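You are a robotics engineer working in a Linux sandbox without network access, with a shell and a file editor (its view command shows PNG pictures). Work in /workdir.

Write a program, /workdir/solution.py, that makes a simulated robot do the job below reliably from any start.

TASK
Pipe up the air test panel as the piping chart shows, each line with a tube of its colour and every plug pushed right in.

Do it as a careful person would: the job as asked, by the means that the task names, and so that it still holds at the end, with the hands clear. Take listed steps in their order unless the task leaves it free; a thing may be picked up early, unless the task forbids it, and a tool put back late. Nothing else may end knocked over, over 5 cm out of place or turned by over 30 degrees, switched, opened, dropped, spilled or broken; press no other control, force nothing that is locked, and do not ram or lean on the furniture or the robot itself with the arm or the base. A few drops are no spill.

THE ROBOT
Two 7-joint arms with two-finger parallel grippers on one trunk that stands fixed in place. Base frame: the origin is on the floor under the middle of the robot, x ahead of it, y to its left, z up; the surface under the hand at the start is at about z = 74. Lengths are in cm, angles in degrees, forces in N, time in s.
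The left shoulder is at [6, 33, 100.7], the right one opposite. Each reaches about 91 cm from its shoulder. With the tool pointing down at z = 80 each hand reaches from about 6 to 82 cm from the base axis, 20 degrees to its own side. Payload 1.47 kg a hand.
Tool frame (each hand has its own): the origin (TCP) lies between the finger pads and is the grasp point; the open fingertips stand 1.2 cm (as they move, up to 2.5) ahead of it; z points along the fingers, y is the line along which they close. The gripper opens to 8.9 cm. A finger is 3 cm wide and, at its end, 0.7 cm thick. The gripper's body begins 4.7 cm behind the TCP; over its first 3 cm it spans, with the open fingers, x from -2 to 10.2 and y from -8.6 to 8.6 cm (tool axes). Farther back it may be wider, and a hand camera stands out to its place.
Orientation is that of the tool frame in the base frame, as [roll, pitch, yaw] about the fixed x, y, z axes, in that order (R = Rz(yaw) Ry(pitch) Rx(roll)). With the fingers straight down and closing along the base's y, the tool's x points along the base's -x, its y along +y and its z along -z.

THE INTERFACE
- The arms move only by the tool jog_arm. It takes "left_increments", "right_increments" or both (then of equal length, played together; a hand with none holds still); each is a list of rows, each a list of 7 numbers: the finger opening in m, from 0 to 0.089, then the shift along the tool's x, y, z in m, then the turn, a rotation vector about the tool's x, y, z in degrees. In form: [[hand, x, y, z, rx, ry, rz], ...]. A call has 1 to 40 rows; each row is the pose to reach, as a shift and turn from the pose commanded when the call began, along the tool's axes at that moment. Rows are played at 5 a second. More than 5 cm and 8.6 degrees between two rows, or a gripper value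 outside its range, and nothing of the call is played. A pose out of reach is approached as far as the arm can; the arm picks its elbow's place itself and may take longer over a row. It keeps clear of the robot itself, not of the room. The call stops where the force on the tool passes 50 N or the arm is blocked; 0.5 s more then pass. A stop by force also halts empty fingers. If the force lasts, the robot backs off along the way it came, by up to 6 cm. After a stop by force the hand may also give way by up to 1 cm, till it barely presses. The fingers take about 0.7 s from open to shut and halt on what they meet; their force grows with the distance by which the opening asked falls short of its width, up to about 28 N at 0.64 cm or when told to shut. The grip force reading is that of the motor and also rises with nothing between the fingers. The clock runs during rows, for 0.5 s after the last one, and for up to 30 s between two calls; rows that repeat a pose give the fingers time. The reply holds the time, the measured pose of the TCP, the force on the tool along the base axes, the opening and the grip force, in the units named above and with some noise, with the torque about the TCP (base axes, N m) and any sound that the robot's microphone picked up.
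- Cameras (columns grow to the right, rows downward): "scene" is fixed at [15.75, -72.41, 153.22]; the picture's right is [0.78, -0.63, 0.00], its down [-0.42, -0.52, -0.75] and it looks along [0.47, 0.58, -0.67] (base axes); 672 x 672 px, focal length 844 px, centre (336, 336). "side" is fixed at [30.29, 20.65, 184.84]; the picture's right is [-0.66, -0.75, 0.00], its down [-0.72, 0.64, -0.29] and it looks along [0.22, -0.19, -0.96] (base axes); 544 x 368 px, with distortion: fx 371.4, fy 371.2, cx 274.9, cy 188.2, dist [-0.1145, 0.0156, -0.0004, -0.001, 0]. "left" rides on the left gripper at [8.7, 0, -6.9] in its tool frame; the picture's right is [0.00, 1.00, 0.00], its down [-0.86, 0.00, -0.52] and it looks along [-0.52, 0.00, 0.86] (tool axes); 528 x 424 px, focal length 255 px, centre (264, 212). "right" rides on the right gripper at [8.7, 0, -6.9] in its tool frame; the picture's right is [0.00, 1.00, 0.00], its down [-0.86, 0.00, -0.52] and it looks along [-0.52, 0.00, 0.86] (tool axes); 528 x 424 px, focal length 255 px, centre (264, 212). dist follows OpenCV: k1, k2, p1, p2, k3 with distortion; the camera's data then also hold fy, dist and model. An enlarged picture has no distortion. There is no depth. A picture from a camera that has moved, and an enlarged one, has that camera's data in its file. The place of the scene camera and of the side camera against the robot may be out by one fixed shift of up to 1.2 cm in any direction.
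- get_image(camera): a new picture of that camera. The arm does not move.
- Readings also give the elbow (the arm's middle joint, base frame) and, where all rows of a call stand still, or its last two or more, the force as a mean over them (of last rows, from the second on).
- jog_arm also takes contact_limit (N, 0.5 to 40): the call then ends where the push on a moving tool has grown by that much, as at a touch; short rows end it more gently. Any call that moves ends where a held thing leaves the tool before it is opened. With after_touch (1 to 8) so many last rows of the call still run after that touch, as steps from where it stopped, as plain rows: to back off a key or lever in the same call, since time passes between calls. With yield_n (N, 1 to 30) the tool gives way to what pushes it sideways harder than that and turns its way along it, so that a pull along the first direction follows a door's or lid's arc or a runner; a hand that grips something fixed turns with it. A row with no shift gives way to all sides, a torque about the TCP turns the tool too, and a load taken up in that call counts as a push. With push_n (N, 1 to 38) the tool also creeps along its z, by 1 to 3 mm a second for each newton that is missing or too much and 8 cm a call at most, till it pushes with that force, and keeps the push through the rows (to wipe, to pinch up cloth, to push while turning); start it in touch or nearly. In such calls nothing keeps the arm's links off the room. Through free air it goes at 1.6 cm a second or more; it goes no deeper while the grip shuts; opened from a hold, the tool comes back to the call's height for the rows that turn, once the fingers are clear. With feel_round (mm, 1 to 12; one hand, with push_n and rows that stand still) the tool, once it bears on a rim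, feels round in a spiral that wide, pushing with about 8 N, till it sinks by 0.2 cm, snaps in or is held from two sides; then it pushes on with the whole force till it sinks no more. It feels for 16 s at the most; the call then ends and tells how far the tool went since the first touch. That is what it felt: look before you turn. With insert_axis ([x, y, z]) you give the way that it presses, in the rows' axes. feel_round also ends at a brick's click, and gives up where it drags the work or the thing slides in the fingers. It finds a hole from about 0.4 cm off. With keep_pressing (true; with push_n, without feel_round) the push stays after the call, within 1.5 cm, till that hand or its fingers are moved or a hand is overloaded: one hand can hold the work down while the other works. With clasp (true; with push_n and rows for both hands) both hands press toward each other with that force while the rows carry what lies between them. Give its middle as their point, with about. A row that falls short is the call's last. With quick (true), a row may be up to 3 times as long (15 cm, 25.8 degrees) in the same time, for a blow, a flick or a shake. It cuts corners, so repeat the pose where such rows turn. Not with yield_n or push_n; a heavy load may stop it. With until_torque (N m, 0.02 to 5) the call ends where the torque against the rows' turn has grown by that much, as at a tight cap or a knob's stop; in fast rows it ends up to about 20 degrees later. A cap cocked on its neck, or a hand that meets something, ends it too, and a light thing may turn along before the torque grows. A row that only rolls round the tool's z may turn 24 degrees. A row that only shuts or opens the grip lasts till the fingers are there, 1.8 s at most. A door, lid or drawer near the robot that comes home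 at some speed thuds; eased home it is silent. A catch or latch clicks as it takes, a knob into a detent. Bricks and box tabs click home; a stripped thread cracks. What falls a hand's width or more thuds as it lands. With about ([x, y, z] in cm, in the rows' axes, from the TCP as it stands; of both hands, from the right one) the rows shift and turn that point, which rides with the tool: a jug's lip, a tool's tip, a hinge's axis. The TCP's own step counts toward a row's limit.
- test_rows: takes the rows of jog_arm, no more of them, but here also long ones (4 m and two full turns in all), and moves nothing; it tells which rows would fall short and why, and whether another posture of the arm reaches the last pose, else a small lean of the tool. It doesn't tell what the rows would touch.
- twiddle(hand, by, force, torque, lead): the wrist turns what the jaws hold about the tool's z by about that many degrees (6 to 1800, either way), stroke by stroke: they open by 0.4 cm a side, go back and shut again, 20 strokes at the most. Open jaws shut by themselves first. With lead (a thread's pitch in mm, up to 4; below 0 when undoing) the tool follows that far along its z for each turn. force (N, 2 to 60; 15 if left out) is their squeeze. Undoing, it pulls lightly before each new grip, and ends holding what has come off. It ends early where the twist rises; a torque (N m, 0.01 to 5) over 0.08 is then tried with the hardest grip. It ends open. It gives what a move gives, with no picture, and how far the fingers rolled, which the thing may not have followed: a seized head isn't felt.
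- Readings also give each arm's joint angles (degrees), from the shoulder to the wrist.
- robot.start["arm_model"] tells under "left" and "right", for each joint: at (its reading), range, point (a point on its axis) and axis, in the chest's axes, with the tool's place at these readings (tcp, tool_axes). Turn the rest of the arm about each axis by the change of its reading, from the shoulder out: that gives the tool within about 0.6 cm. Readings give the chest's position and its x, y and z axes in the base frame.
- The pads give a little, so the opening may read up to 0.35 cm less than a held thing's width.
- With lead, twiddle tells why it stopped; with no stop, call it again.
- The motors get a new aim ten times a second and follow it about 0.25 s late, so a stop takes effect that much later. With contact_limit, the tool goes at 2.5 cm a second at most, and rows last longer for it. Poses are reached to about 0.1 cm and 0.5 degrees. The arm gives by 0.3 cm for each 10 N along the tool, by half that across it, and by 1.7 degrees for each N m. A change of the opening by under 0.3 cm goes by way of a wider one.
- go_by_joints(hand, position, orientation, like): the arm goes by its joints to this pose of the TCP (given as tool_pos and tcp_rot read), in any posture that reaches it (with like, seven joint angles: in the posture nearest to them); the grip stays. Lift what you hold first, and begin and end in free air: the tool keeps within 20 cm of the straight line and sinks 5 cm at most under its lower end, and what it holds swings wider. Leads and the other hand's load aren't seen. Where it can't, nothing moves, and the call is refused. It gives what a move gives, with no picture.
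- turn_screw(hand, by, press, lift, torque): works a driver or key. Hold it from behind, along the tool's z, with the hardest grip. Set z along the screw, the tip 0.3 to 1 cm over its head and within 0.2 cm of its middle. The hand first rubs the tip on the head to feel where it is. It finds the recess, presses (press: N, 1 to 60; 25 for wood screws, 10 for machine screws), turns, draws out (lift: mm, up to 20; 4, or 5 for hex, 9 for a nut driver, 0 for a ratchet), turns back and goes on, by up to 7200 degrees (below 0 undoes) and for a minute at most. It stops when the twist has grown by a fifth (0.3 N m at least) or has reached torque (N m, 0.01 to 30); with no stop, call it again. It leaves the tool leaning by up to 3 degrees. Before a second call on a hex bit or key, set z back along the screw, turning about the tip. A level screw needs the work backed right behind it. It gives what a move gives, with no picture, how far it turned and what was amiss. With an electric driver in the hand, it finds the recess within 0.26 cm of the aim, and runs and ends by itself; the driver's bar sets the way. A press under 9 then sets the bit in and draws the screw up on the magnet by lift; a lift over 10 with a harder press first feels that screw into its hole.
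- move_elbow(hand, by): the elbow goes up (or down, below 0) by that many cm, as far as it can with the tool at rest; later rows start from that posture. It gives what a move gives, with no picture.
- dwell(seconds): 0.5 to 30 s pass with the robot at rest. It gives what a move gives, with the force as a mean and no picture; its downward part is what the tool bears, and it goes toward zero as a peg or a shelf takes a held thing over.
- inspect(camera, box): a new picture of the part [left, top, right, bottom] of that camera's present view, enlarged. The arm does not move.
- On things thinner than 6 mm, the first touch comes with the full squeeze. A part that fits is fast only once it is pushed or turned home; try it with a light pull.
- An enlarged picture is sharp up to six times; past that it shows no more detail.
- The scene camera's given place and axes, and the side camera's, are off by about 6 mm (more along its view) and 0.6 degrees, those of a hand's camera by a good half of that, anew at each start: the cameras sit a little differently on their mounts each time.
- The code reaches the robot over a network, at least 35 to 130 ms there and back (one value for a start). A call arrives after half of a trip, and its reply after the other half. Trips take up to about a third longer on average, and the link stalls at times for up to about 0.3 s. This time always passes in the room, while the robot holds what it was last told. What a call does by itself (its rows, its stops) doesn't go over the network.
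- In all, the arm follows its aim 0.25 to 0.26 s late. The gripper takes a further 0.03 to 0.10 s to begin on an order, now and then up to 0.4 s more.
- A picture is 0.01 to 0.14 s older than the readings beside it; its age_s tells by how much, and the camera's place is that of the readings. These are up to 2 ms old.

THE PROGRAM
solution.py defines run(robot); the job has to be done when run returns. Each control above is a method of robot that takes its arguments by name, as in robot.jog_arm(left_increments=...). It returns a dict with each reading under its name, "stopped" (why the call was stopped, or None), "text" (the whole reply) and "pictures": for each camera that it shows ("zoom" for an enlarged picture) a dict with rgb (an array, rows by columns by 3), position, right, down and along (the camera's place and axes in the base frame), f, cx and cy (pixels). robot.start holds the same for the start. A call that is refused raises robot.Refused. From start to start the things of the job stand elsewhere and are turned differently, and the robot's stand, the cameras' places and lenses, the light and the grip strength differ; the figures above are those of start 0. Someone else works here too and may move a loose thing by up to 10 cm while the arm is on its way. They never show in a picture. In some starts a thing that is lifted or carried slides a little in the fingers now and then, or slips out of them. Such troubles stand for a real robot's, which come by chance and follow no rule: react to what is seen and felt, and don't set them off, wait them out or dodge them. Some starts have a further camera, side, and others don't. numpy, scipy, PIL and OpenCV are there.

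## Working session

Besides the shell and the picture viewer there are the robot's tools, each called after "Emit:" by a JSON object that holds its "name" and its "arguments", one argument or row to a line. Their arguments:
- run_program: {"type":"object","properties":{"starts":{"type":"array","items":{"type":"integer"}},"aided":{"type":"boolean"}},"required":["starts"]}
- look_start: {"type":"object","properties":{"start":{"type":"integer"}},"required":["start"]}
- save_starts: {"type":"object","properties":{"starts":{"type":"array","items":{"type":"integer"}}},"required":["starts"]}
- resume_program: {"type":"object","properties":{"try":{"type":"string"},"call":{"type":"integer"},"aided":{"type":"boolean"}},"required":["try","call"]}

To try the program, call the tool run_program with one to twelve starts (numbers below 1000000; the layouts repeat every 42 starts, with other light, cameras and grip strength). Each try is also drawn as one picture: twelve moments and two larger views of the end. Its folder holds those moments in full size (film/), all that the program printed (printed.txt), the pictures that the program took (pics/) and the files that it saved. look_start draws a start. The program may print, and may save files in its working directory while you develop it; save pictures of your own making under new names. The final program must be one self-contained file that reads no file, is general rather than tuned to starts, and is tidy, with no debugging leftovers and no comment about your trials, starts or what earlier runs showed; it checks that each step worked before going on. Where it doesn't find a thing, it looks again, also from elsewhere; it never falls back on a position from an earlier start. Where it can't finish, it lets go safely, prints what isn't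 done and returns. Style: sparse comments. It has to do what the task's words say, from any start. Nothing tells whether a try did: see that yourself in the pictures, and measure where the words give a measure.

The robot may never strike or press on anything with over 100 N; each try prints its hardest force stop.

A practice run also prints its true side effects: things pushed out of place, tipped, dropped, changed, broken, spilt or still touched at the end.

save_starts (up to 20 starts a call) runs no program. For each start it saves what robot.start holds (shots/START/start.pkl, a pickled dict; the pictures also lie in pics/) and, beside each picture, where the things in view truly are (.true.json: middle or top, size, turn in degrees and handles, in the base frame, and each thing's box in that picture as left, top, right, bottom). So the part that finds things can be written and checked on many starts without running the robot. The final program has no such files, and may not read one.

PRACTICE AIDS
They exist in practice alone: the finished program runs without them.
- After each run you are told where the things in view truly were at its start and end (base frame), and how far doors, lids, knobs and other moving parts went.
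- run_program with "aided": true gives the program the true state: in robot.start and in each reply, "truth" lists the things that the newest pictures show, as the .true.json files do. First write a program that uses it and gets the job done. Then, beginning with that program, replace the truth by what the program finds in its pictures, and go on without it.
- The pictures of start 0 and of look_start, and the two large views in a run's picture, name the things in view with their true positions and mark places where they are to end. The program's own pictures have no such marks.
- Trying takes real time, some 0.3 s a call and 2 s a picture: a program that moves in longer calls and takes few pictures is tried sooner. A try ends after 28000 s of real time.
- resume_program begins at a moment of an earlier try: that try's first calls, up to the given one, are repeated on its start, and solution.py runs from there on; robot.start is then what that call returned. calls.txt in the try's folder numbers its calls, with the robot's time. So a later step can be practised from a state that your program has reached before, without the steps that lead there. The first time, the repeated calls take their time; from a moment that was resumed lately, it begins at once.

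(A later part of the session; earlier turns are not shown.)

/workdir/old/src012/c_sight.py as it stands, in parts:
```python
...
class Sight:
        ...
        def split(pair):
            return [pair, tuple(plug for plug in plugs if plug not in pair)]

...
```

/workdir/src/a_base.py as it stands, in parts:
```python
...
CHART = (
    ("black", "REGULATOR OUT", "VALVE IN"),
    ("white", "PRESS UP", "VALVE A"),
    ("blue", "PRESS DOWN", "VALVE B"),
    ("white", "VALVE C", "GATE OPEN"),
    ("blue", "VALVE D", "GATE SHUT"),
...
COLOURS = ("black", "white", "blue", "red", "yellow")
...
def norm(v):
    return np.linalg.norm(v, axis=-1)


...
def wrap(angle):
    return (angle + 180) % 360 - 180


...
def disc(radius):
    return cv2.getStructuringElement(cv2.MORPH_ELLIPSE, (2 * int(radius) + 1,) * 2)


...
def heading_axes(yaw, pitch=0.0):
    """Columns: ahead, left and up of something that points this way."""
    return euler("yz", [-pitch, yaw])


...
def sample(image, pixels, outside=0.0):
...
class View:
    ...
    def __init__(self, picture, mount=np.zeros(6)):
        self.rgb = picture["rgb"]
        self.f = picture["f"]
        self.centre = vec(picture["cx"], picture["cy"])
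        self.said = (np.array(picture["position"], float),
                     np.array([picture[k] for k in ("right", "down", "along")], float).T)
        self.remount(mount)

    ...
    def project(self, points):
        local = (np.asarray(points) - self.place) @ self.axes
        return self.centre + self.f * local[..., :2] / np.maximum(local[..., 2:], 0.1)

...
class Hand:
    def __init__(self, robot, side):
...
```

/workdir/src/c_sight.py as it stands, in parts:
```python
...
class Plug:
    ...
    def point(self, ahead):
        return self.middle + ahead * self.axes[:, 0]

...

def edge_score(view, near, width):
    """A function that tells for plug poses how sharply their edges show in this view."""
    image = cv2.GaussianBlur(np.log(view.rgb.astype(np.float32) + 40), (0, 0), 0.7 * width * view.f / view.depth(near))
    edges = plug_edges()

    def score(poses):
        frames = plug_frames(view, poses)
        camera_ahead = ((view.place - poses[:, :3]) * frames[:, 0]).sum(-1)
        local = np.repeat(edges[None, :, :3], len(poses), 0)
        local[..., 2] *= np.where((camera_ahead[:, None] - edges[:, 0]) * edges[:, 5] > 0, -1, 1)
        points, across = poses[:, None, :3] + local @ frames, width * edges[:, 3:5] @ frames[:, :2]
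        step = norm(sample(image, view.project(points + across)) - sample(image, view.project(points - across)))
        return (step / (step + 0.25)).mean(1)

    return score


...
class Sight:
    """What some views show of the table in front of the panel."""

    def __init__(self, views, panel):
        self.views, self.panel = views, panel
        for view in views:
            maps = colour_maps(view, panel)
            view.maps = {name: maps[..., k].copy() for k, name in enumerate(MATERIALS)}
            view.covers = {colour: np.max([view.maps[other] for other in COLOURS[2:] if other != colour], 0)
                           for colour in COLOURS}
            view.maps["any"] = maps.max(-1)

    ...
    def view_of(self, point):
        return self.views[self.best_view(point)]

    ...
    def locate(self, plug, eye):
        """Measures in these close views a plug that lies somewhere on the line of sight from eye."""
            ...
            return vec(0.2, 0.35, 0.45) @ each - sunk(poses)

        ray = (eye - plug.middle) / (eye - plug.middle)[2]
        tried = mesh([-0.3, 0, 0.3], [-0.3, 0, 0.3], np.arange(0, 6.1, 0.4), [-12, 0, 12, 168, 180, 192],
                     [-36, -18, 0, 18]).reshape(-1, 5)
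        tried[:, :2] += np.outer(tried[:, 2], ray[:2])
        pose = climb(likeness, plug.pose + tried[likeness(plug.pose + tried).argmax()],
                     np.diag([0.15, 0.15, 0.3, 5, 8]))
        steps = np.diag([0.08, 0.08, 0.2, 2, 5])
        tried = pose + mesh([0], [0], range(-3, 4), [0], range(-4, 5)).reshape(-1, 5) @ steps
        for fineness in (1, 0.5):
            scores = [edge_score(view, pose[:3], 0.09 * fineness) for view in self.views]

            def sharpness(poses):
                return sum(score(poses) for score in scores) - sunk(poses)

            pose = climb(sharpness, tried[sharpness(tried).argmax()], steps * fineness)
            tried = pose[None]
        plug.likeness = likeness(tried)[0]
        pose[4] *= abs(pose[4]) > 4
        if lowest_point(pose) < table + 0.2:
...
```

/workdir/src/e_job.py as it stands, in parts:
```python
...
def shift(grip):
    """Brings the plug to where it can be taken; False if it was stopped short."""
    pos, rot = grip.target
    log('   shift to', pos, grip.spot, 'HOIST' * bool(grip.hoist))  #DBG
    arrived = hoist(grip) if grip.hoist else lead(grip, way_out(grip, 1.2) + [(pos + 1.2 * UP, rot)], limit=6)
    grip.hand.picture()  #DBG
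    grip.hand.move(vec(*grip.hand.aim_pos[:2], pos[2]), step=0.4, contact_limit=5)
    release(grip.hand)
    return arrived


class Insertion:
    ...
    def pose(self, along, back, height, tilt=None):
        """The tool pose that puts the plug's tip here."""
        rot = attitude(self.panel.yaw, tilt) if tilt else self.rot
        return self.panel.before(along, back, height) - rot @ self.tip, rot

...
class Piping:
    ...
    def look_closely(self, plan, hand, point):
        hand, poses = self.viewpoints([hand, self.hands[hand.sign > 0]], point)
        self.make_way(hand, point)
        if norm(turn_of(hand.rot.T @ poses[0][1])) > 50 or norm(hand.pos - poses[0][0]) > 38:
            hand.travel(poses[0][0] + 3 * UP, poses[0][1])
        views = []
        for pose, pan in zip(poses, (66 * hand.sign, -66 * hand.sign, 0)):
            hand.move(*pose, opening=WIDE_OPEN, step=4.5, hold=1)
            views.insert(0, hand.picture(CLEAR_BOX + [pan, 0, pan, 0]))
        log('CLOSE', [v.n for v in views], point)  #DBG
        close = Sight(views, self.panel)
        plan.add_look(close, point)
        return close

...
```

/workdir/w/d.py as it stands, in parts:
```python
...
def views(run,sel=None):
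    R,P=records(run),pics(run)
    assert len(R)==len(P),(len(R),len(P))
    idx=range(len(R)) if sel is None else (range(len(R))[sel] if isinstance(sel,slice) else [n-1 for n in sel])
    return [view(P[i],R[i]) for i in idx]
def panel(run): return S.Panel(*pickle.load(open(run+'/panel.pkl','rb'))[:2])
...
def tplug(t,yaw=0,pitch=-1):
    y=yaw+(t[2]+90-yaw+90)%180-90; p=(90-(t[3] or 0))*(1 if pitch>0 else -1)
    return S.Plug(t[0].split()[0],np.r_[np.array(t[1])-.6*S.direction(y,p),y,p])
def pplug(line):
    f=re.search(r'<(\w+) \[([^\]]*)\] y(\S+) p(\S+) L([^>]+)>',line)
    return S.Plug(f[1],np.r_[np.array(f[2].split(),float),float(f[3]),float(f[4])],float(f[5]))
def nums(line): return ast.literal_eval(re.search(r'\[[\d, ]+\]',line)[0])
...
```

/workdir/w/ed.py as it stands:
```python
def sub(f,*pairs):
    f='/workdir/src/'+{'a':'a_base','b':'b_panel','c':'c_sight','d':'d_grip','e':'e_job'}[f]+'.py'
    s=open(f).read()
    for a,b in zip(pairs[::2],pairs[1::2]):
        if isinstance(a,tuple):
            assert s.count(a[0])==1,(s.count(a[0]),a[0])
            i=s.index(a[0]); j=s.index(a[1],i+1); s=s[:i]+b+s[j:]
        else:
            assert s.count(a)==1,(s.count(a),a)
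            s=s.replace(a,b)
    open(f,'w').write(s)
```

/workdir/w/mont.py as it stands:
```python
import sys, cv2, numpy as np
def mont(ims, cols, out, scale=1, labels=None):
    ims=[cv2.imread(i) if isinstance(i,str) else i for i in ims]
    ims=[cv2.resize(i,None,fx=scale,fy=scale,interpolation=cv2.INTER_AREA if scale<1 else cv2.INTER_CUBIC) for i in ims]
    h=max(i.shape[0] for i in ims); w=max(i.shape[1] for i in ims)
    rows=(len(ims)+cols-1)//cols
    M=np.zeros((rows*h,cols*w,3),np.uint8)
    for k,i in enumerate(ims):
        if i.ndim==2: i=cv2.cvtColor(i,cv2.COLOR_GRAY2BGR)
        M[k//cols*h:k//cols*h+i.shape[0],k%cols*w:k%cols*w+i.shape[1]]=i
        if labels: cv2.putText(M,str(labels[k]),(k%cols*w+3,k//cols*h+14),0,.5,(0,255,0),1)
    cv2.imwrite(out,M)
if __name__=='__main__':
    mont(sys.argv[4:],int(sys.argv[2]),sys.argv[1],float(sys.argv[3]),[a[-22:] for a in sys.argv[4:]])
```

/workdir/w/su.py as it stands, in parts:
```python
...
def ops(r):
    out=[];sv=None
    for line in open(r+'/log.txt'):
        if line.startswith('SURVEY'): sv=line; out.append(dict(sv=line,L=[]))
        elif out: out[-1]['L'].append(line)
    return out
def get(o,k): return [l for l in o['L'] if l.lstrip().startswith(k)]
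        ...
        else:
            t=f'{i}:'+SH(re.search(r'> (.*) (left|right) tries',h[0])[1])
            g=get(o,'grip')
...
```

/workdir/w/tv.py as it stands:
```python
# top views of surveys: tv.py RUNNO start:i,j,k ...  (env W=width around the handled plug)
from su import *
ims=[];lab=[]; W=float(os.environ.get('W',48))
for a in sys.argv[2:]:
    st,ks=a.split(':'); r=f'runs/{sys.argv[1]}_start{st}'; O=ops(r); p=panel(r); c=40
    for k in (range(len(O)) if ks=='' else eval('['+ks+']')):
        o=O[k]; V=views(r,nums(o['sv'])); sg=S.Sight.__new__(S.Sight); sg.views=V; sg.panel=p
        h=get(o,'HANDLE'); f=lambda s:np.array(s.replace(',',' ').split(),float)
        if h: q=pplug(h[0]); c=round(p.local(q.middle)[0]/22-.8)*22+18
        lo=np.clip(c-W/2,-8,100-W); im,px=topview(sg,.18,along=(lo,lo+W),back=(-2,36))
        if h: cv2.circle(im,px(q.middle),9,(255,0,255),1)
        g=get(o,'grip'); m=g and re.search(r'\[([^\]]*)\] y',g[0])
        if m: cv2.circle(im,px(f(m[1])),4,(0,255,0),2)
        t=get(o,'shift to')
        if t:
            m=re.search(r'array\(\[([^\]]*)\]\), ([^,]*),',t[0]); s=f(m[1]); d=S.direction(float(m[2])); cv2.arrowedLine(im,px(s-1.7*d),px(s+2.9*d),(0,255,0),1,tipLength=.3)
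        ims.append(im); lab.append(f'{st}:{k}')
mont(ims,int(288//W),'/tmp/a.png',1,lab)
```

View /tmp/a.png

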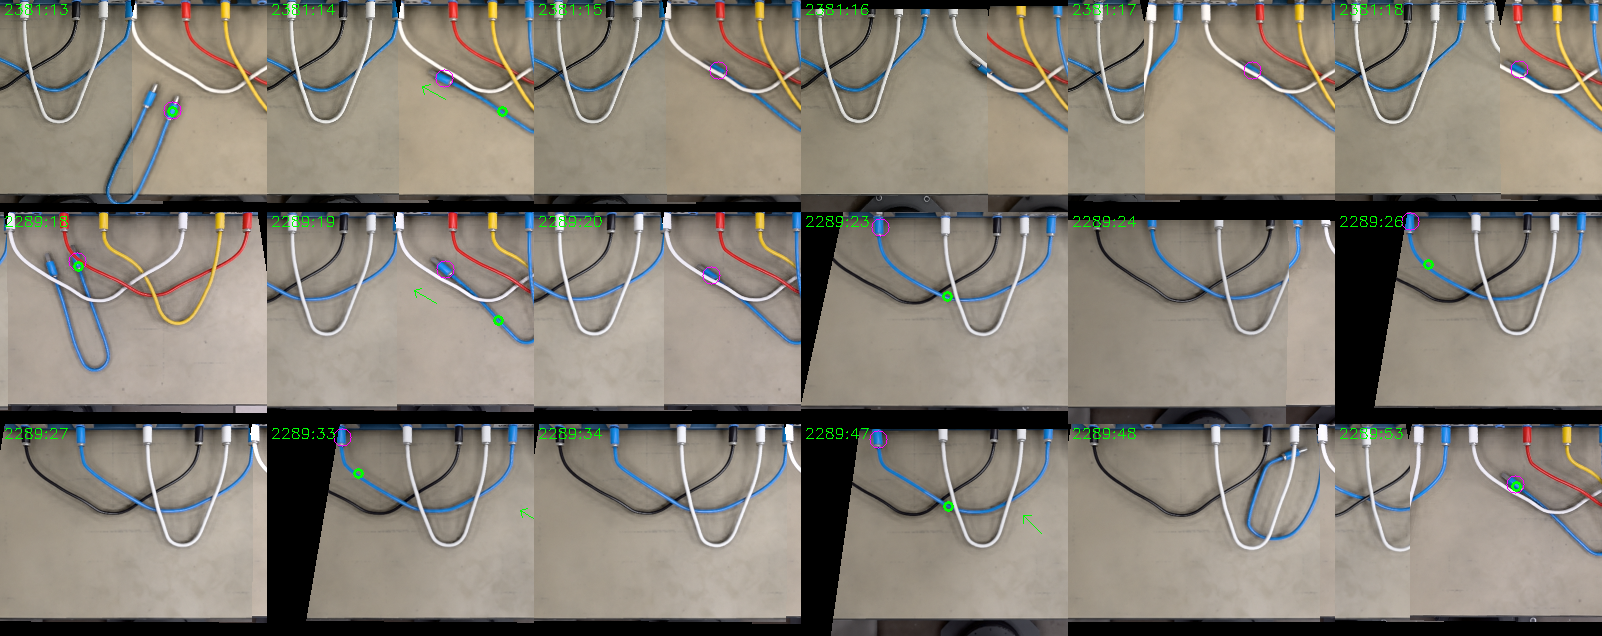

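```bash
cd /workdir && cat w/d.py | head -60; ls w; nproc
```

```text
# dev helpers: load recorded views of a run as solution Views
import sys, glob, json, pickle, os, importlib.util
import numpy as np, cv2
sys.path.insert(0,'/workdir/w')
from mont import mont
def lib():
    import types
    m=types.ModuleType('S')
    for f in sorted(glob.glob('/workdir/src/*.py')):
        exec(compile(open(f).read(),f,'exec'),m.__dict__)
    sys.modules['S']=m
    return m
S=lib()
def records(run):
    out=[]
    with open(run+'/views.pkl','rb') as f:
        while True:
            try: out.append(pickle.load(f))
            except EOFError: break
    return out
def pics(run):
    fs=[f for f in glob.glob(run+'/pics/*.png') if not os.path.basename(f).startswith('000_')]
    return sorted(fs,key=lambda f:int(os.path.basename(f).split('_')[0]))
def view(f,rec):
    c=json.load(open(f[:-4]+'.json')); c['rgb']=cv2.imread(f)[:,:,::-1].copy()
    v=S.View(c,rec['mount']); v.gap=rec['gap']; v.rec=rec; v.truth=rec['truth']; v.file=f; v.n=rec['n']
    v.tool=(rec['pos'],rec['rot'])
    return v
def views(run,sel=None):
    R,P=records(run),pics(run)
    assert len(R)==len(P),(len(R),len(P))
    idx=range(len(R)) if sel is None else (range(len(R))[sel] if isinstance(sel,slice) else [n-1 for n in sel])
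    return [view(P[i],R[i]) for i in idx]
def panel(run): return S.Panel(*pickle.load(open(run+'/panel.pkl','rb'))[:2])
BGR=dict(black=(255,0,255),white=(0,200,0),blue=(255,255,0),red=(0,128,255),yellow=(0,0,0))
def topview(sight,cell=.15,along=(-8,88),back=(-2,40)):
    p=sight.panel
    b,a=np.meshgrid(np.arange(*back,cell),np.arange(*along,cell),indexing='ij')
    P=p.before(a,b,.5); best=sight.best_view(P); im=np.zeros(P.shape,np.uint8)
    for k,v in enumerate(sight.views): im[best==k]=S.sample(v.rgb,v.project(P))[best==k]
    def px(q):
        al,bk,_=p.local(np.asarray(q)); return np.stack([(al-along[0])/cell,(bk-back[0])/cell],-1).round().astype(np.int32)
    return im[:,:,::-1].copy(),px
import re,ast,time
def tplug(t,yaw=0,pitch=-1):
    y=yaw+(t[2]+90-yaw+90)%180-90; p=(90-(t[3] or 0))*(1 if pitch>0 else -1)
    return S.Plug(t[0].split()[0],np.r_[np.array(t[1])-.6*S.direction(y,p),y,p])
def pplug(line):
    f=re.search(r'<(\w+) \[([^\]]*)\] y(\S+) p(\S+) L([^>]+)>',line)
    return S.Plug(f[1],np.r_[np.array(f[2].split(),float),float(f[3]),float(f[4])],float(f[5]))
def nums(line): return ast.literal_eval(re.search(r'\[[\d, ]+\]',line)[0])
class FakeRobot:
    Refused=RuntimeError
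    start=pickle.load(open('/workdir/shots/0/start.pkl','rb'))
def job_at(run,line):
    j=S.Piping(FakeRobot); j.panel=panel(run); j.lines=[S.Line(j.panel,*e) for e in S.CHART]
    for l in j.lines: l.filled=[p for p in l.ports if "'"+p+"'" in line]
    return j,S.Plan(S.Sight(views(run,nums(line)),j.panel),j.lines)
def surveys(run): return [l for l in open(run+'/log.txt') if l.startswith('SURVEY')]
def held_cases(pattern,tag):
a.png
b.png
ba.py
c.png
cand.py
cl.py
d.py
det.py
e.py
ed.py
edge.py
el.py
gs.py
kin.py
la.py
land.py
land2.py
lib0.py
mont.py
nu.py
off.py
op.py
res.py
sb.py
se.py
su.py
t.py
tv.py
u.py
2
```

```bash
cd /workdir && cat > w/cov.py <<'EOF'
from su import *
from S import *
rng=np.random.default_rng(0); ims=[]; lab=[]; n=0
for r in sorted(glob.glob('runs/032_*')+glob.glob('runs/024_*')):
    p=panel(r); seen=0
    for k,o in enumerate(ops(r)):
        f=get(o,'fitted')
        if not f: continue
        fit=pplug(f[0])
        if fit.likeness>0.86 and rng.random()>0.08: continue
        if fit.likeness<0.5:
            seen+=1
            if seen>3: continue
        L=o['L']; i=L.index(f[0]); ns=nums([l for l in L[:i] if l.startswith('CLOSE')][-1])
        sg=Sight.__new__(Sight); sg.views=views(r,nums(o['sv'])); sg.panel=p
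        close=Sight(views(r,ns),p); q=pplug(get(o,'HANDLE')[0]); eye=sg.view_of(q.middle).place
        for v in close.views:
            v.covers={c:np.max([v.maps[x] for x in COLOURS if x!=c and (x!='black' or c in COLOURS[2:])],0) for c in COLOURS}
        close.locate(q,eye); n+=1
        d=norm(q.middle-fit.middle)
        if d>0.15 or abs(wrap(q.yaw-fit.yaw))>4 or abs(q.likeness-fit.likeness)>0.08:
            print(r[5:],k,fit,q,round(d,2))
            v=close.views[0]; im=v.rgb[:,:,::-1].copy()
            for qq,col in((fit,(0,0,255)),(q,(0,255,0))): cv2.arrowedLine(im,v.project(qq.point(-1.3)).astype(int),v.project(qq.point(2.9)).astype(int),col,1,tipLength=.15)
            c=v.project(q.middle).astype(int).clip(100,[428,324]); ims.append(im[c[1]-100:c[1]+100,c[0]-100:c[0]+100]); lab.append(f'{r[14:]}:{k}')
print(n); mont(ims,8,'/tmp/a.png',1,lab)
EOF
time ./py w/cov.py
```

```text
024_start1341 23 <yellow [ 64.57 -17.51  75.29] y54.1 p-11.8 L0.14> <yellow [ 64.66 -18.15  74.88] y67.6 p10.7 L0.33> 0.77
024_start1341 27 <yellow [ 61.64 -27.44  75.84] y87.8 p67.1 L0.29> <yellow [ 61.49 -27.92  75.75] y83.0 p58.9 L0.28> 0.51
024_start1617 10 <yellow [ 63.4  -39.43  74.67] y-40.0 p-0.0 L0.80> <yellow [ 63.4  -39.43  74.67] y-40.0 p-0.0 L0.89> 0.0
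024_start1617 18 <black [52.51 -0.19 74.67] y-11.1 p-0.0 L0.69> <black [52.51 -0.19 74.67] y-11.1 p-0.0 L0.80> 0.01
024_start1714 15 <black [58.16 11.78 74.69] y-11.2 p0.0 L0.61> <black [58.16 11.78 74.69] y-11.1 p0.0 L0.69> 0.0
024_start1714 16 <black [58.44 11.2  74.69] y-17.1 p-0.0 L0.66> <black [58.44 11.2  74.69] y-17.1 p-0.0 L0.76> 0.01
024_start1714 17 <black [58.15 10.68 74.69] y-17.8 p-0.0 L0.60> <black [58.15 10.68 74.69] y-17.8 p-0.0 L0.76> 0.01
024_start1714 18 <black [58.31 10.53 74.69] y-17.0 p-0.0 L0.68> <black [58.31 10.53 74.69] y-17.1 p-0.0 L0.79> 0.0
024_start1750 20 <blue [41.59 -0.3  74.93] y-69.7 p-11.6 L0.69> <blue [41.6  -0.3  74.94] y-69.7 p-11.7 L0.86> 0.01
032_start1979 11 <blue [57.4  26.58 74.65] y25.6 p-0.0 L0.77> <blue [57.4  26.59 74.65] y25.6 p-0.0 L0.89> 0.01
032_start2065 1 <white [ 44.64 -27.39  74.88] y-77.0 p-8.7 L0.86> <white [ 44.64 -27.41  74.69] y-75.3 p-0.0 L0.86> 0.19
032_start2254 8 <yellow [ 51.38 -38.62  74.64] y16.2 p0.0 L0.77> <yellow [ 51.38 -38.63  74.64] y16.3 p0.0 L0.86> 0.01
032_start2254 9 <yellow [ 52.01 -39.09  74.64] y11.5 p-0.0 L0.76> <yellow [ 52.01 -39.1   74.64] y11.4 p-0.0 L0.85> 0.01
032_start2289 10 <yellow [ 56.33 -34.19  74.92] y34.0 p-10.9 L0.75> <yellow [ 56.33 -34.2   74.92] y34.2 p-10.9 L0.87> 0.01
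032_start2289 20 <blue [ 56.46 -18.18  74.68] y51.5 p-0.0 L0.44> <blue [ 56.46 -18.17  74.68] y51.5 p-0.0 L0.76> 0.01
032_start2289 21 <blue [ 56.45 -18.18  74.68] y51.3 p-0.0 L0.43> <blue [ 56.45 -18.18  74.68] y51.3 p-0.0 L0.75> 0.01
032_start2289 22 <blue [ 56.47 -18.2   74.68] y51.6 p-0.0 L0.46> <blue [ 56.47 -18.19  74.68] y51.6 p-0.0 L0.76> 0.01
032_start2381 8 <blue [60.4  -2.52 74.65] y-22.3 p0.0 L0.62> <blue [60.71 -2.64 74.65] y-22.6 p-0.0 L0.90> 0.33
032_start2381 15 <blue [60.48 -4.43 74.87] y66.6 p9.5 L0.36> <blue [60.48 -4.42 74.89] y66.8 p10.5 L0.69> 0.02
032_start2381 17 <blue [60.49 -4.47 74.65] y63.2 p0.0 L0.40> <blue [60.49 -4.47 74.65] y63.2 p0.0 L0.74> 0.0
032_start2381 18 <blue [60.49 -4.52 74.65] y49.5 p-0.0 L0.25> <blue [60.49 -4.53 74.65] y49.6 p-0.0 L0.64> 0.01
139
real	0m41.956s
user	0m40.285s
sys	0m0.692s
```

View /tmp/a.png

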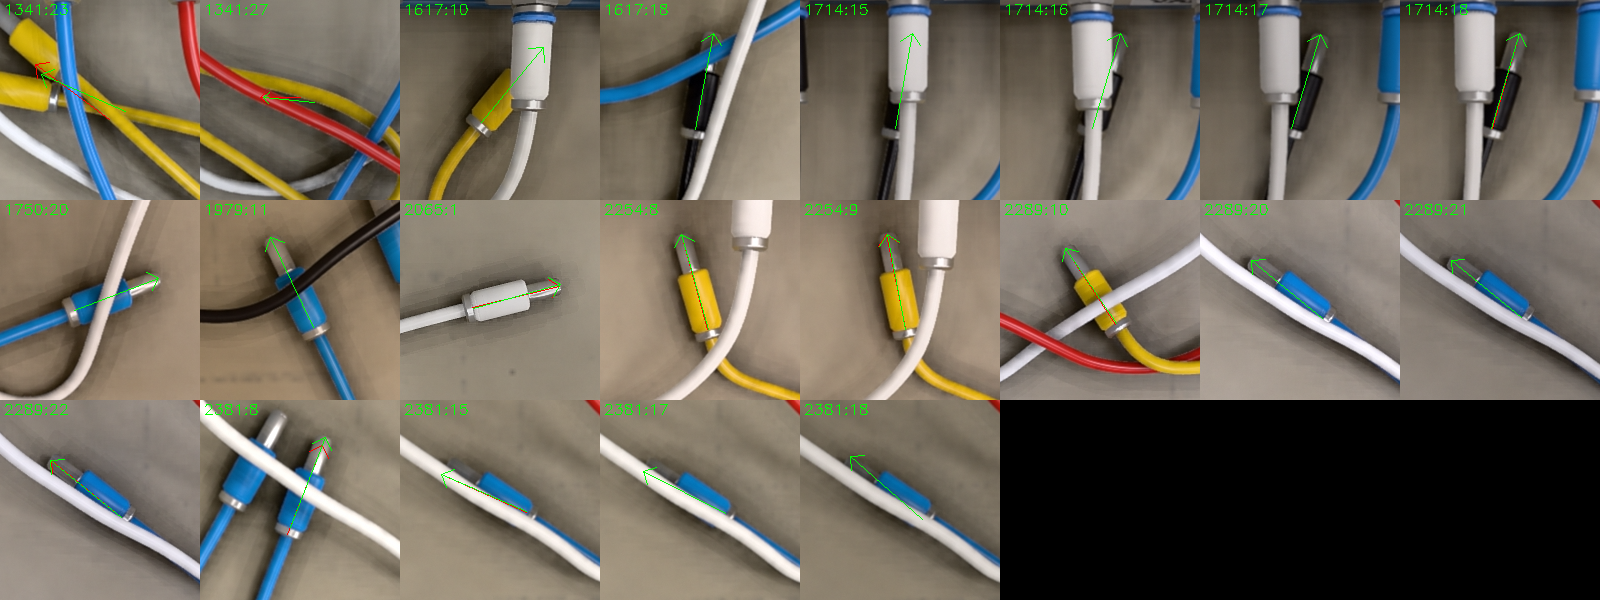

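```bash
cd /workdir && ./py - <<'EOF'
from ed import *
sub('c','''    def __init__(self, views, panel):
        self.views, self.panel = views, panel
''','''    def __init__(self, views, panel, covers=COLOURS[2:]):
        self.views, self.panel = views, panel
''','for other in COLOURS[2:] if other != colour], 0)','for other in covers if other != colour], 0)',
'''def edge_score(view, near, width):
''','''def edge_score(view, near, width, cover=None):
''',
'''        step = norm(sample(image, view.project(points + across)) - sample(image, view.project(points - across)))
        return (step / (step + 0.25)).mean(1)
''','''        pixels = view.project(np.array([points + across, points - across]))
        step = norm(np.subtract(*sample(image, pixels)))
        hidden = 0 if cover is None else sample(cover, pixels).max(0)
        return ((1 - hidden) * step / (step + 0.25) + 0.35 * hidden).mean(1)
''',
'''            scores = [edge_score(view, pose[:3], 0.09 * fineness) for view in self.views]
''','''            scores = [edge_score(view, pose[:3], 0.09 * fineness, cover) for view, cover in zip(self.views, covers)]
''','''        steps = np.diag([0.08, 0.08, 0.2, 2, 5])
''','''        covers = [cv2.dilate(cv2.morphologyEx(view.covers[plug.colour], cv2.MORPH_OPEN, disc(5)), disc(2))
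                  for view in self.views]
        steps = np.diag([0.08, 0.08, 0.2, 2, 5])
''')
sub('e','close = Sight(views, self.panel)\n        plan.add_look','close = Sight(views, self.panel, COLOURS)\n        plan.add_look')
EOF
sed -i -e 's/close=Sight(views(r,ns),p)/close=Sight(views(r,ns),p,COLOURS)/' -e '/for v in close.views:/,+1d' -e 's/ or abs(q.likeness-fit.likeness)>0.08//' w/cov.py && ./py w/cov.py
```

```text
024_start1341 23 <yellow [ 64.57 -17.51  75.29] y54.1 p-11.8 L0.14> <yellow [ 64.77 -17.81  74.86] y74.5 p9.9 L0.24> 0.56
024_start1341 27 <yellow [ 61.64 -27.44  75.84] y87.8 p67.1 L0.29> <yellow [ 61.49 -27.88  75.76] y82.2 p59.7 L0.28> 0.47
024_start1384 2 <black [57.96 19.01 74.88] y-40.6 p-9.4 L0.62> <black [58.06 19.09 74.67] y-42.8 p-0.0 L0.63> 0.25
032_start2065 1 <white [ 44.64 -27.39  74.88] y-77.0 p-8.7 L0.86> <white [ 44.64 -27.41  74.69] y-75.3 p-0.0 L0.86> 0.19
032_start2065 13 <blue [ 53.21 -21.9   74.69] y-11.4 p0.0 L0.85> <blue [ 52.99 -21.85  74.86] y-10.8 p7.6 L0.77> 0.28
032_start2381 8 <blue [60.4  -2.52 74.65] y-22.3 p0.0 L0.62> <blue [60.7  -2.63 74.65] y-22.4 p-0.0 L0.89> 0.32
032_start2381 15 <blue [60.48 -4.43 74.87] y66.6 p9.5 L0.36> <blue [60.47 -4.46 74.74] y55.8 p-4.2 L0.78> 0.13
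032_start2381 17 <blue [60.49 -4.47 74.65] y63.2 p0.0 L0.40> <blue [60.45 -4.46 74.65] y56.0 p-0.0 L0.76> 0.04
032_start2381 18 <blue [60.49 -4.52 74.65] y49.5 p-0.0 L0.25> <blue [60.46 -4.47 74.65] y55.9 p-0.0 L0.75> 0.06
139
```

View /tmp/a.png

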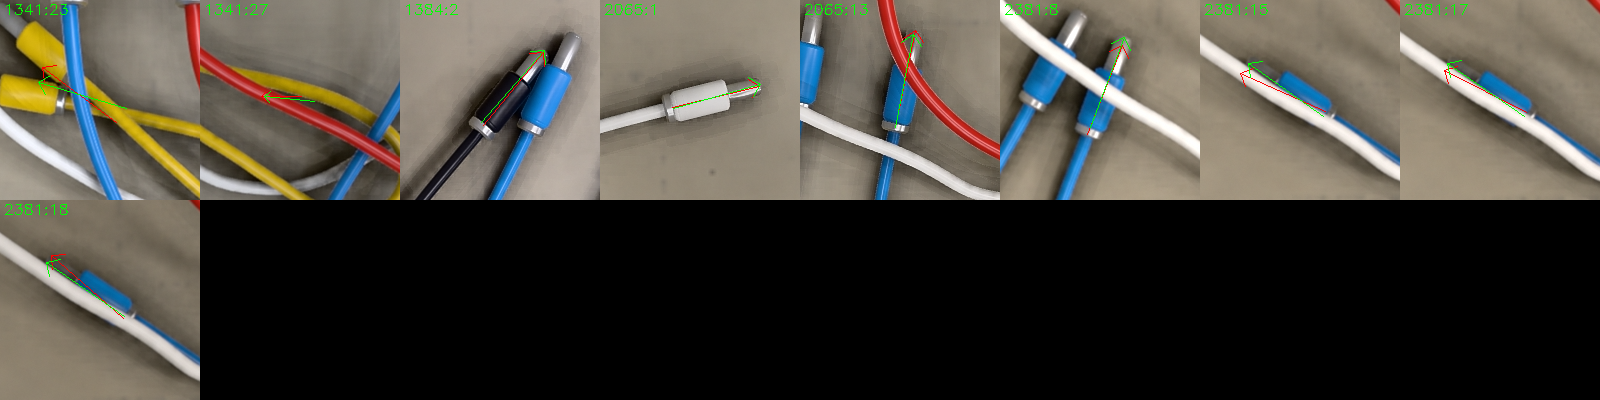

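```bash
cd /workdir && cat > w/cov2.py <<'EOF'
from su import *
from S import *
E=[]
for r in sorted(glob.glob('runs/023_*')+glob.glob('runs/020_*')):
    p=panel(r)
    for k,o in enumerate(ops(r)):
        f=get(o,'fitted')
        if not f: continue
        t=ast.literal_eval(f[0][f[0].index('> [')+2:]); fit=pplug(f[0])
        if not t or not t[0][0].startswith(fit.colour) or fit.likeness<0.5: continue
        L=o['L']; i=L.index(f[0]); ns=nums([l for l in L[:i] if l.startswith('CLOSE')][-1])
        sg=Sight.__new__(Sight); sg.views=views(r,nums(o['sv'])); sg.panel=p
        close=Sight(views(r,ns),p,COLOURS); q=pplug(get(o,'HANDLE')[0]); close.locate(q,sg.view_of(q.middle).place)
        T=tplug(t[0],q.yaw,q.pitch+fit.pitch)
        e=[np.r_[(x.middle-T.middle)@T.axes,wrap(x.yaw-T.yaw),x.pitch-T.pitch] for x in (fit,q)]; E.append(e)
        if norm(q.middle-fit.middle)>0.15: print(r[5:],k,q.colour,*e)
E=np.array(E); print(len(E)); print(np.percentile(abs(E),[50,90,98],axis=0).transpose(1,0,2))
EOF
time ./py w/cov2.py; W=48 ./py w/tv.py 032 1979:17,20,21,22,23,24,25,26,27,28,29,30,31,32,33,34,35,36,37,38,39,40
```

```text
023_start612 10 blue [ -0.12  -0.03   0.19   1.2  -10.8 ] [-0.04 -0.01 -0.05 -0.28 -0.  ]
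023_start741 15 white [-0.01 -0.    0.01  2.2   7.  ] [ 0.03 -0.01 -0.22  1.52  7.  ]
315
[[[0.03 0.03 0.03 0.4  0.  ]
  [0.07 0.08 0.07 1.3  2.  ]
  [0.11 0.12 0.12 2.4  5.47]]

 [[0.03 0.03 0.03 0.4  0.  ]
  [0.08 0.08 0.07 1.28 2.  ]
  [0.11 0.12 0.12 2.33 4.83]]]
real	2m7.396s
user	1m52.473s
sys	0m3.328s
```

View /tmp/a.png

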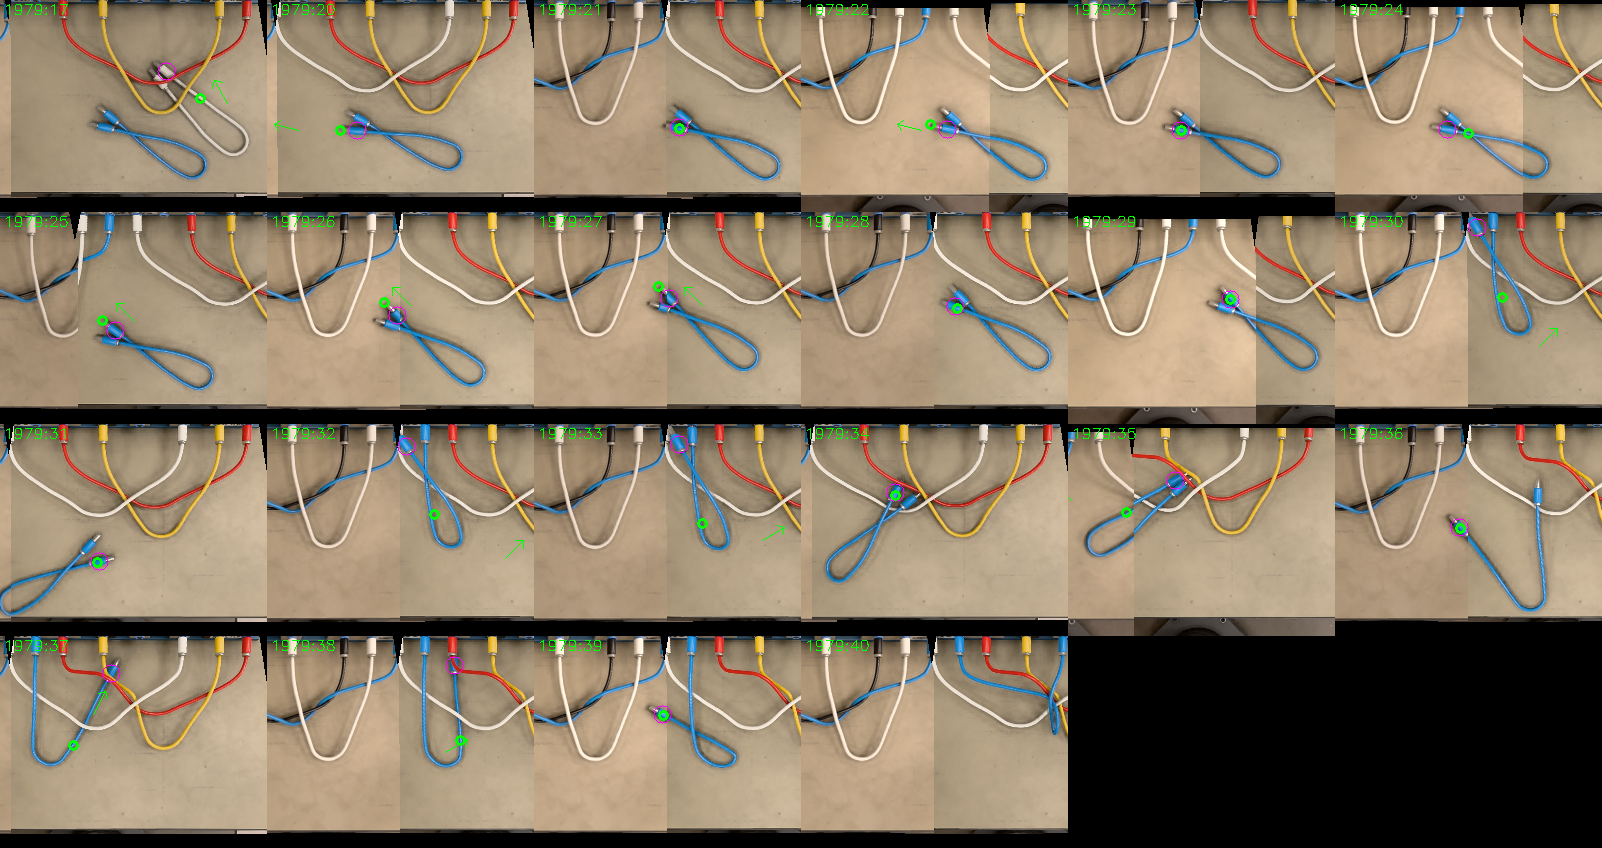

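```bash
cd /workdir && cat > w/sh.py <<'EOF'
# first-end shifts: planned move in the plug's frame (ahead, away from mate), gap before/after
from su import *
from S import *
for r in sorted(sum((glob.glob(f'runs/{x}_*') for x in sys.argv[1:]),[])):
    O=ops(r)
    for k,o in enumerate(O[:-1]):
        t=get(o,'shift to')
        if not t: continue
        h=get(o,'HANDLE')[0]; port=re.search(r'> (.*) (left|right) tries',h)[1]
        ports=next(c[1:] for c in CHART if port in c)
        if any(p in o['sv'] for p in ports): continue
        q=pplug(get(o,'fitted')[0]); m=re.search(r'array\(\[([^\]]*)\]\), ([^,]*),',t[0]); s=np.array(m[1].replace(',',' ').split(),float); hd=float(m[2])
        pl=lambda o:[x for x in (pplug(l) for l in get(o,'links') if '<'+q.colour+' [' in l) if x.likeness>0.6]
        near=sorted(pl(o),key=lambda x:norm(x.middle-q.middle))[:2]
        if len(near)<2 or norm(near[1].middle-q.middle)>3.5: continue
        mate=near[1]; ax=heading_axes(q.yaw+wrap(mate.yaw-q.yaw)/2); d=(q.middle-mate.middle)@ax; sg=np.sign(d[1])
        mv=(s-q.middle)@ax; aft=sorted(pl(O[k+1]),key=lambda x:norm(x.middle-s))[:2]
        g=get(o,'grip')[0]; a=re.search(r' a(\S+) ',g)[1]
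        txt=f'{r[5:8]} {r[14:]}:{k} a{a} gap {d[0]:.1f} {abs(d[1]):.1f} splay {sg*wrap(q.yaw-mate.yaw):.0f} | move {mv[0]:.1f} {sg*mv[1]:.1f} turn {sg*wrap(hd-q.yaw):.0f} |'
        if len(aft)==2:
            ax=heading_axes(aft[0].yaw+wrap(aft[1].yaw-aft[0].yaw)/2); d=(aft[0].middle-aft[1].middle)@ax
            txt+=f' after {d[0]:.1f} {sg*d[1]:.1f} splay {sg*wrap(aft[0].yaw-aft[1].yaw):.0f}'
        print(txt)
EOF
./py w/sh.py 020 023 024 032
```

```text
020 265:14 a3.1 gap -0.0 2.2 splay 28 | move 2.5 1.7 turn -12 | after 0.1 3.4 splay 31
020 265:16 a-3.5 gap -0.1 2.1 splay -10 | move -6.9 3.8 turn -6 | after -0.4 5.3 splay 1
020 309:2 a3.1 gap 0.1 2.0 splay 25 | move -3.7 3.5 turn -7 | after -0.0 2.1 splay 21
020 309:5 a3.1 gap -0.1 2.0 splay 25 | move -8.1 3.3 turn -18 | after -0.4 2.0 splay 24
020 309:15 a3.1 gap -0.4 1.9 splay 25 | move -0.1 3.2 turn -1 | after 0.0 3.1 splay 26
020 439:10 a3.1 gap -0.6 2.2 splay 31 | move -3.6 4.0 turn 6 | after -0.4 2.9 splay 29
020 482:2 a-3.5 gap 0.3 1.8 splay -12 | move -4.8 4.1 turn 9 | after -0.6 6.0 splay 3
023 698:12 a-14.7 gap -0.1 2.0 splay -12 | move -16.1 4.7 turn 6 | after -0.3 6.9 splay 7
023 741:4 a-11.9 gap 0.2 2.5 splay 27 | move -9.8 4.7 turn 3 | after 0.2 2.2 splay 25
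023 741:5 a3.1 gap 0.2 2.1 splay 26 | move 0.9 3.7 turn -58 | after -0.4 2.8 splay 29
023 741:7 a-13.3 gap -0.0 1.9 splay 23 | move -1.8 2.4 turn 3 | after 0.2 2.0 splay 23
023 741:13 a-3.5 gap -0.1 1.7 splay -14 | move -5.8 3.3 turn 10 | after -0.5 5.4 splay 2
023 741:18 a3.1 gap -0.3 1.9 splay 25 | move 0.8 -7.0 turn -18 | after -0.2 -1.9 splay 14
023 827:14 a-3.5 gap 0.3 2.3 splay -10 | move -0.9 3.2 turn 7 | after -0.4 5.6 splay 1
023 827:39 a-3.5 gap -0.2 2.1 splay -12 | move -7.2 3.4 turn -7 | after -0.5 4.7 splay -2
023 870:4 a-3.5 gap 0.4 2.6 splay -11 | move -7.5 12.6 turn 7 | after -0.4 10.6 splay 22
023 870:12 a-3.5 gap 0.0 1.9 splay -11 | move -4.1 3.8 turn -2 | after -0.5 5.4 splay 2
023 956:8 a-3.5 gap -0.1 2.0 splay -10 | move 0.8 3.1 turn 3 | after 0.1 5.4 splay -2
024 1297:2 a3.1 gap 0.1 3.4 splay -5 | move 4.6 2.1 turn 7 | after 0.4 7.1 splay 13
024 1341:6 a3.1 gap 0.0 2.9 splay -8 | move 1.0 3.6 turn -2 | after -0.2 6.6 splay 2
024 1384:11 a-4.9 gap -0.3 1.7 splay -12 | move -2.4 16.3 turn 31 | after -20.8 41.3 splay 26
024 1386:15 a-13.3 gap -0.4 2.6 splay -8 | move -16.6 5.3 turn 5 | after -0.4 6.2 splay 5
024 1429:13 a-11.9 gap -0.3 1.6 splay -11 | move 16.6 5.6 turn -12 | after -0.5 15.3 splay 40
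024 1429:21 a-3.5 gap 0.1 1.8 splay -15 | move -1.3 2.9 turn 11 | after -0.2 3.9 splay -6
024 1429:33 a-3.5 gap 0.1 1.7 splay -11 | move -7.7 3.7 turn -4 | after -0.5 4.4 splay -1
024 1478:12 a-9.1 gap -0.1 2.9 splay 30 | move -8.8 1.4 turn 3 | after -0.1 2.6 splay 30
024 1478:13 a3.1 gap 0.3 2.0 splay 28 | move -0.0 3.7 turn -25 | after 0.2 3.1 splay 24
024 1571:8 a-16.1 gap -0.1 1.5 splay -11 | move -4.2 12.6 turn 40 | after -2.0 5.4 splay -7
024 1571:19 a-9.1 gap 0.6 1.9 splay 24 | move -9.2 2.2 turn 13 | after 0.1 2.0 splay 24
024 1571:20 a3.1 gap 0.2 2.0 splay 28 | move -0.2 3.1 turn -3 | after -0.1 2.7 splay 25
024 1750:17 a-10.5 gap -0.2 3.5 splay -5 | move 1.9 5.5 turn 15 | after 0.4 9.9 splay 18
032 1892:10 a3.1 gap 0.1 2.2 splay 28 | move 2.5 5.6 turn 7 | after 0.2 2.7 splay 27
032 1979:2 a3.1 gap -0.1 2.3 splay 23 | move -24.3 2.9 turn -45 | after -0.8 2.1 splay 30
032 1979:3 a3.1 gap -0.9 2.1 splay 31 | move 4.4 3.1 turn 2 | after 0.1 2.0 splay 25
032 1979:6 a3.1 gap 0.0 2.1 splay 27 | move 6.6 3.4 turn -1 | after 0.1 2.2 splay 25
032 1979:17 a-7.7 gap 0.3 1.9 splay -9 | move -10.1 4.0 turn 22 | after -0.2 6.4 splay 8
032 1979:20 a3.1 gap -0.0 2.2 splay 25 | move 11.9 3.1 turn -10 | after -0.1 2.1 splay 25
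032 1979:22 a3.1 gap 0.0 2.1 splay 29 | move 5.5 2.8 turn -2 | after 0.1 2.2 splay 28
032 1979:25 a3.1 gap -0.2 1.9 splay 27 | move -0.7 3.6 turn 6 | after -0.1 2.0 splay 30
032 1979:26 a3.1 gap 0.1 2.0 splay 28 | move 0.5 3.3 turn -2 | after 0.2 2.1 splay 26
032 1979:27 a3.1 gap 0.1 2.0 splay 28 | move -3.8 2.6 turn -3 | after -0.1 2.0 splay 23
032 1979:35 a-10.5 gap 0.3 1.4 splay -5 | move -18.9 8.1 turn 55 | after -0.9 15.2 splay 44
032 2138:4 a3.1 gap 0.1 2.0 splay 24 | move 1.2 3.6 turn 2 | after 0.3 2.4 splay 29
032 2138:19 a3.1 gap 0.1 2.3 splay 27 | move 0.6 3.2 turn -8 | after 0.2 6.9 splay 39
032 2183:13 a3.1 gap -0.2 2.1 splay 28 | move 2.9 3.7 turn 0 | after -0.2 2.0 splay 25
032 2183:14 a3.1 gap -0.2 1.9 splay 25 | move 2.5 3.9 turn -1 | after -0.2 2.0 splay 25
032 2183:15 a3.1 gap 0.2 1.9 splay 26 | move -0.3 3.4 turn 7 | after 0.0 4.0 splay 34
032 2223:6 a3.1 gap -0.0 2.8 splay -8 | move 1.0 3.5 turn 13 | after 0.8 6.5 splay 4
032 2223:11 a3.1 gap -0.0 1.9 splay 23 | move -0.0 3.4 turn -28 | after -0.2 3.0 splay -8
032 2289:15 a-9.1 gap 0.6 3.0 splay -7 | move -6.9 4.6 turn 3 | after -0.6 5.6 splay 1
032 2381:8 a-3.5 gap -0.3 2.6 splay -10 | move -6.8 2.9 turn -7 | after -0.4 4.5 splay -2
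```

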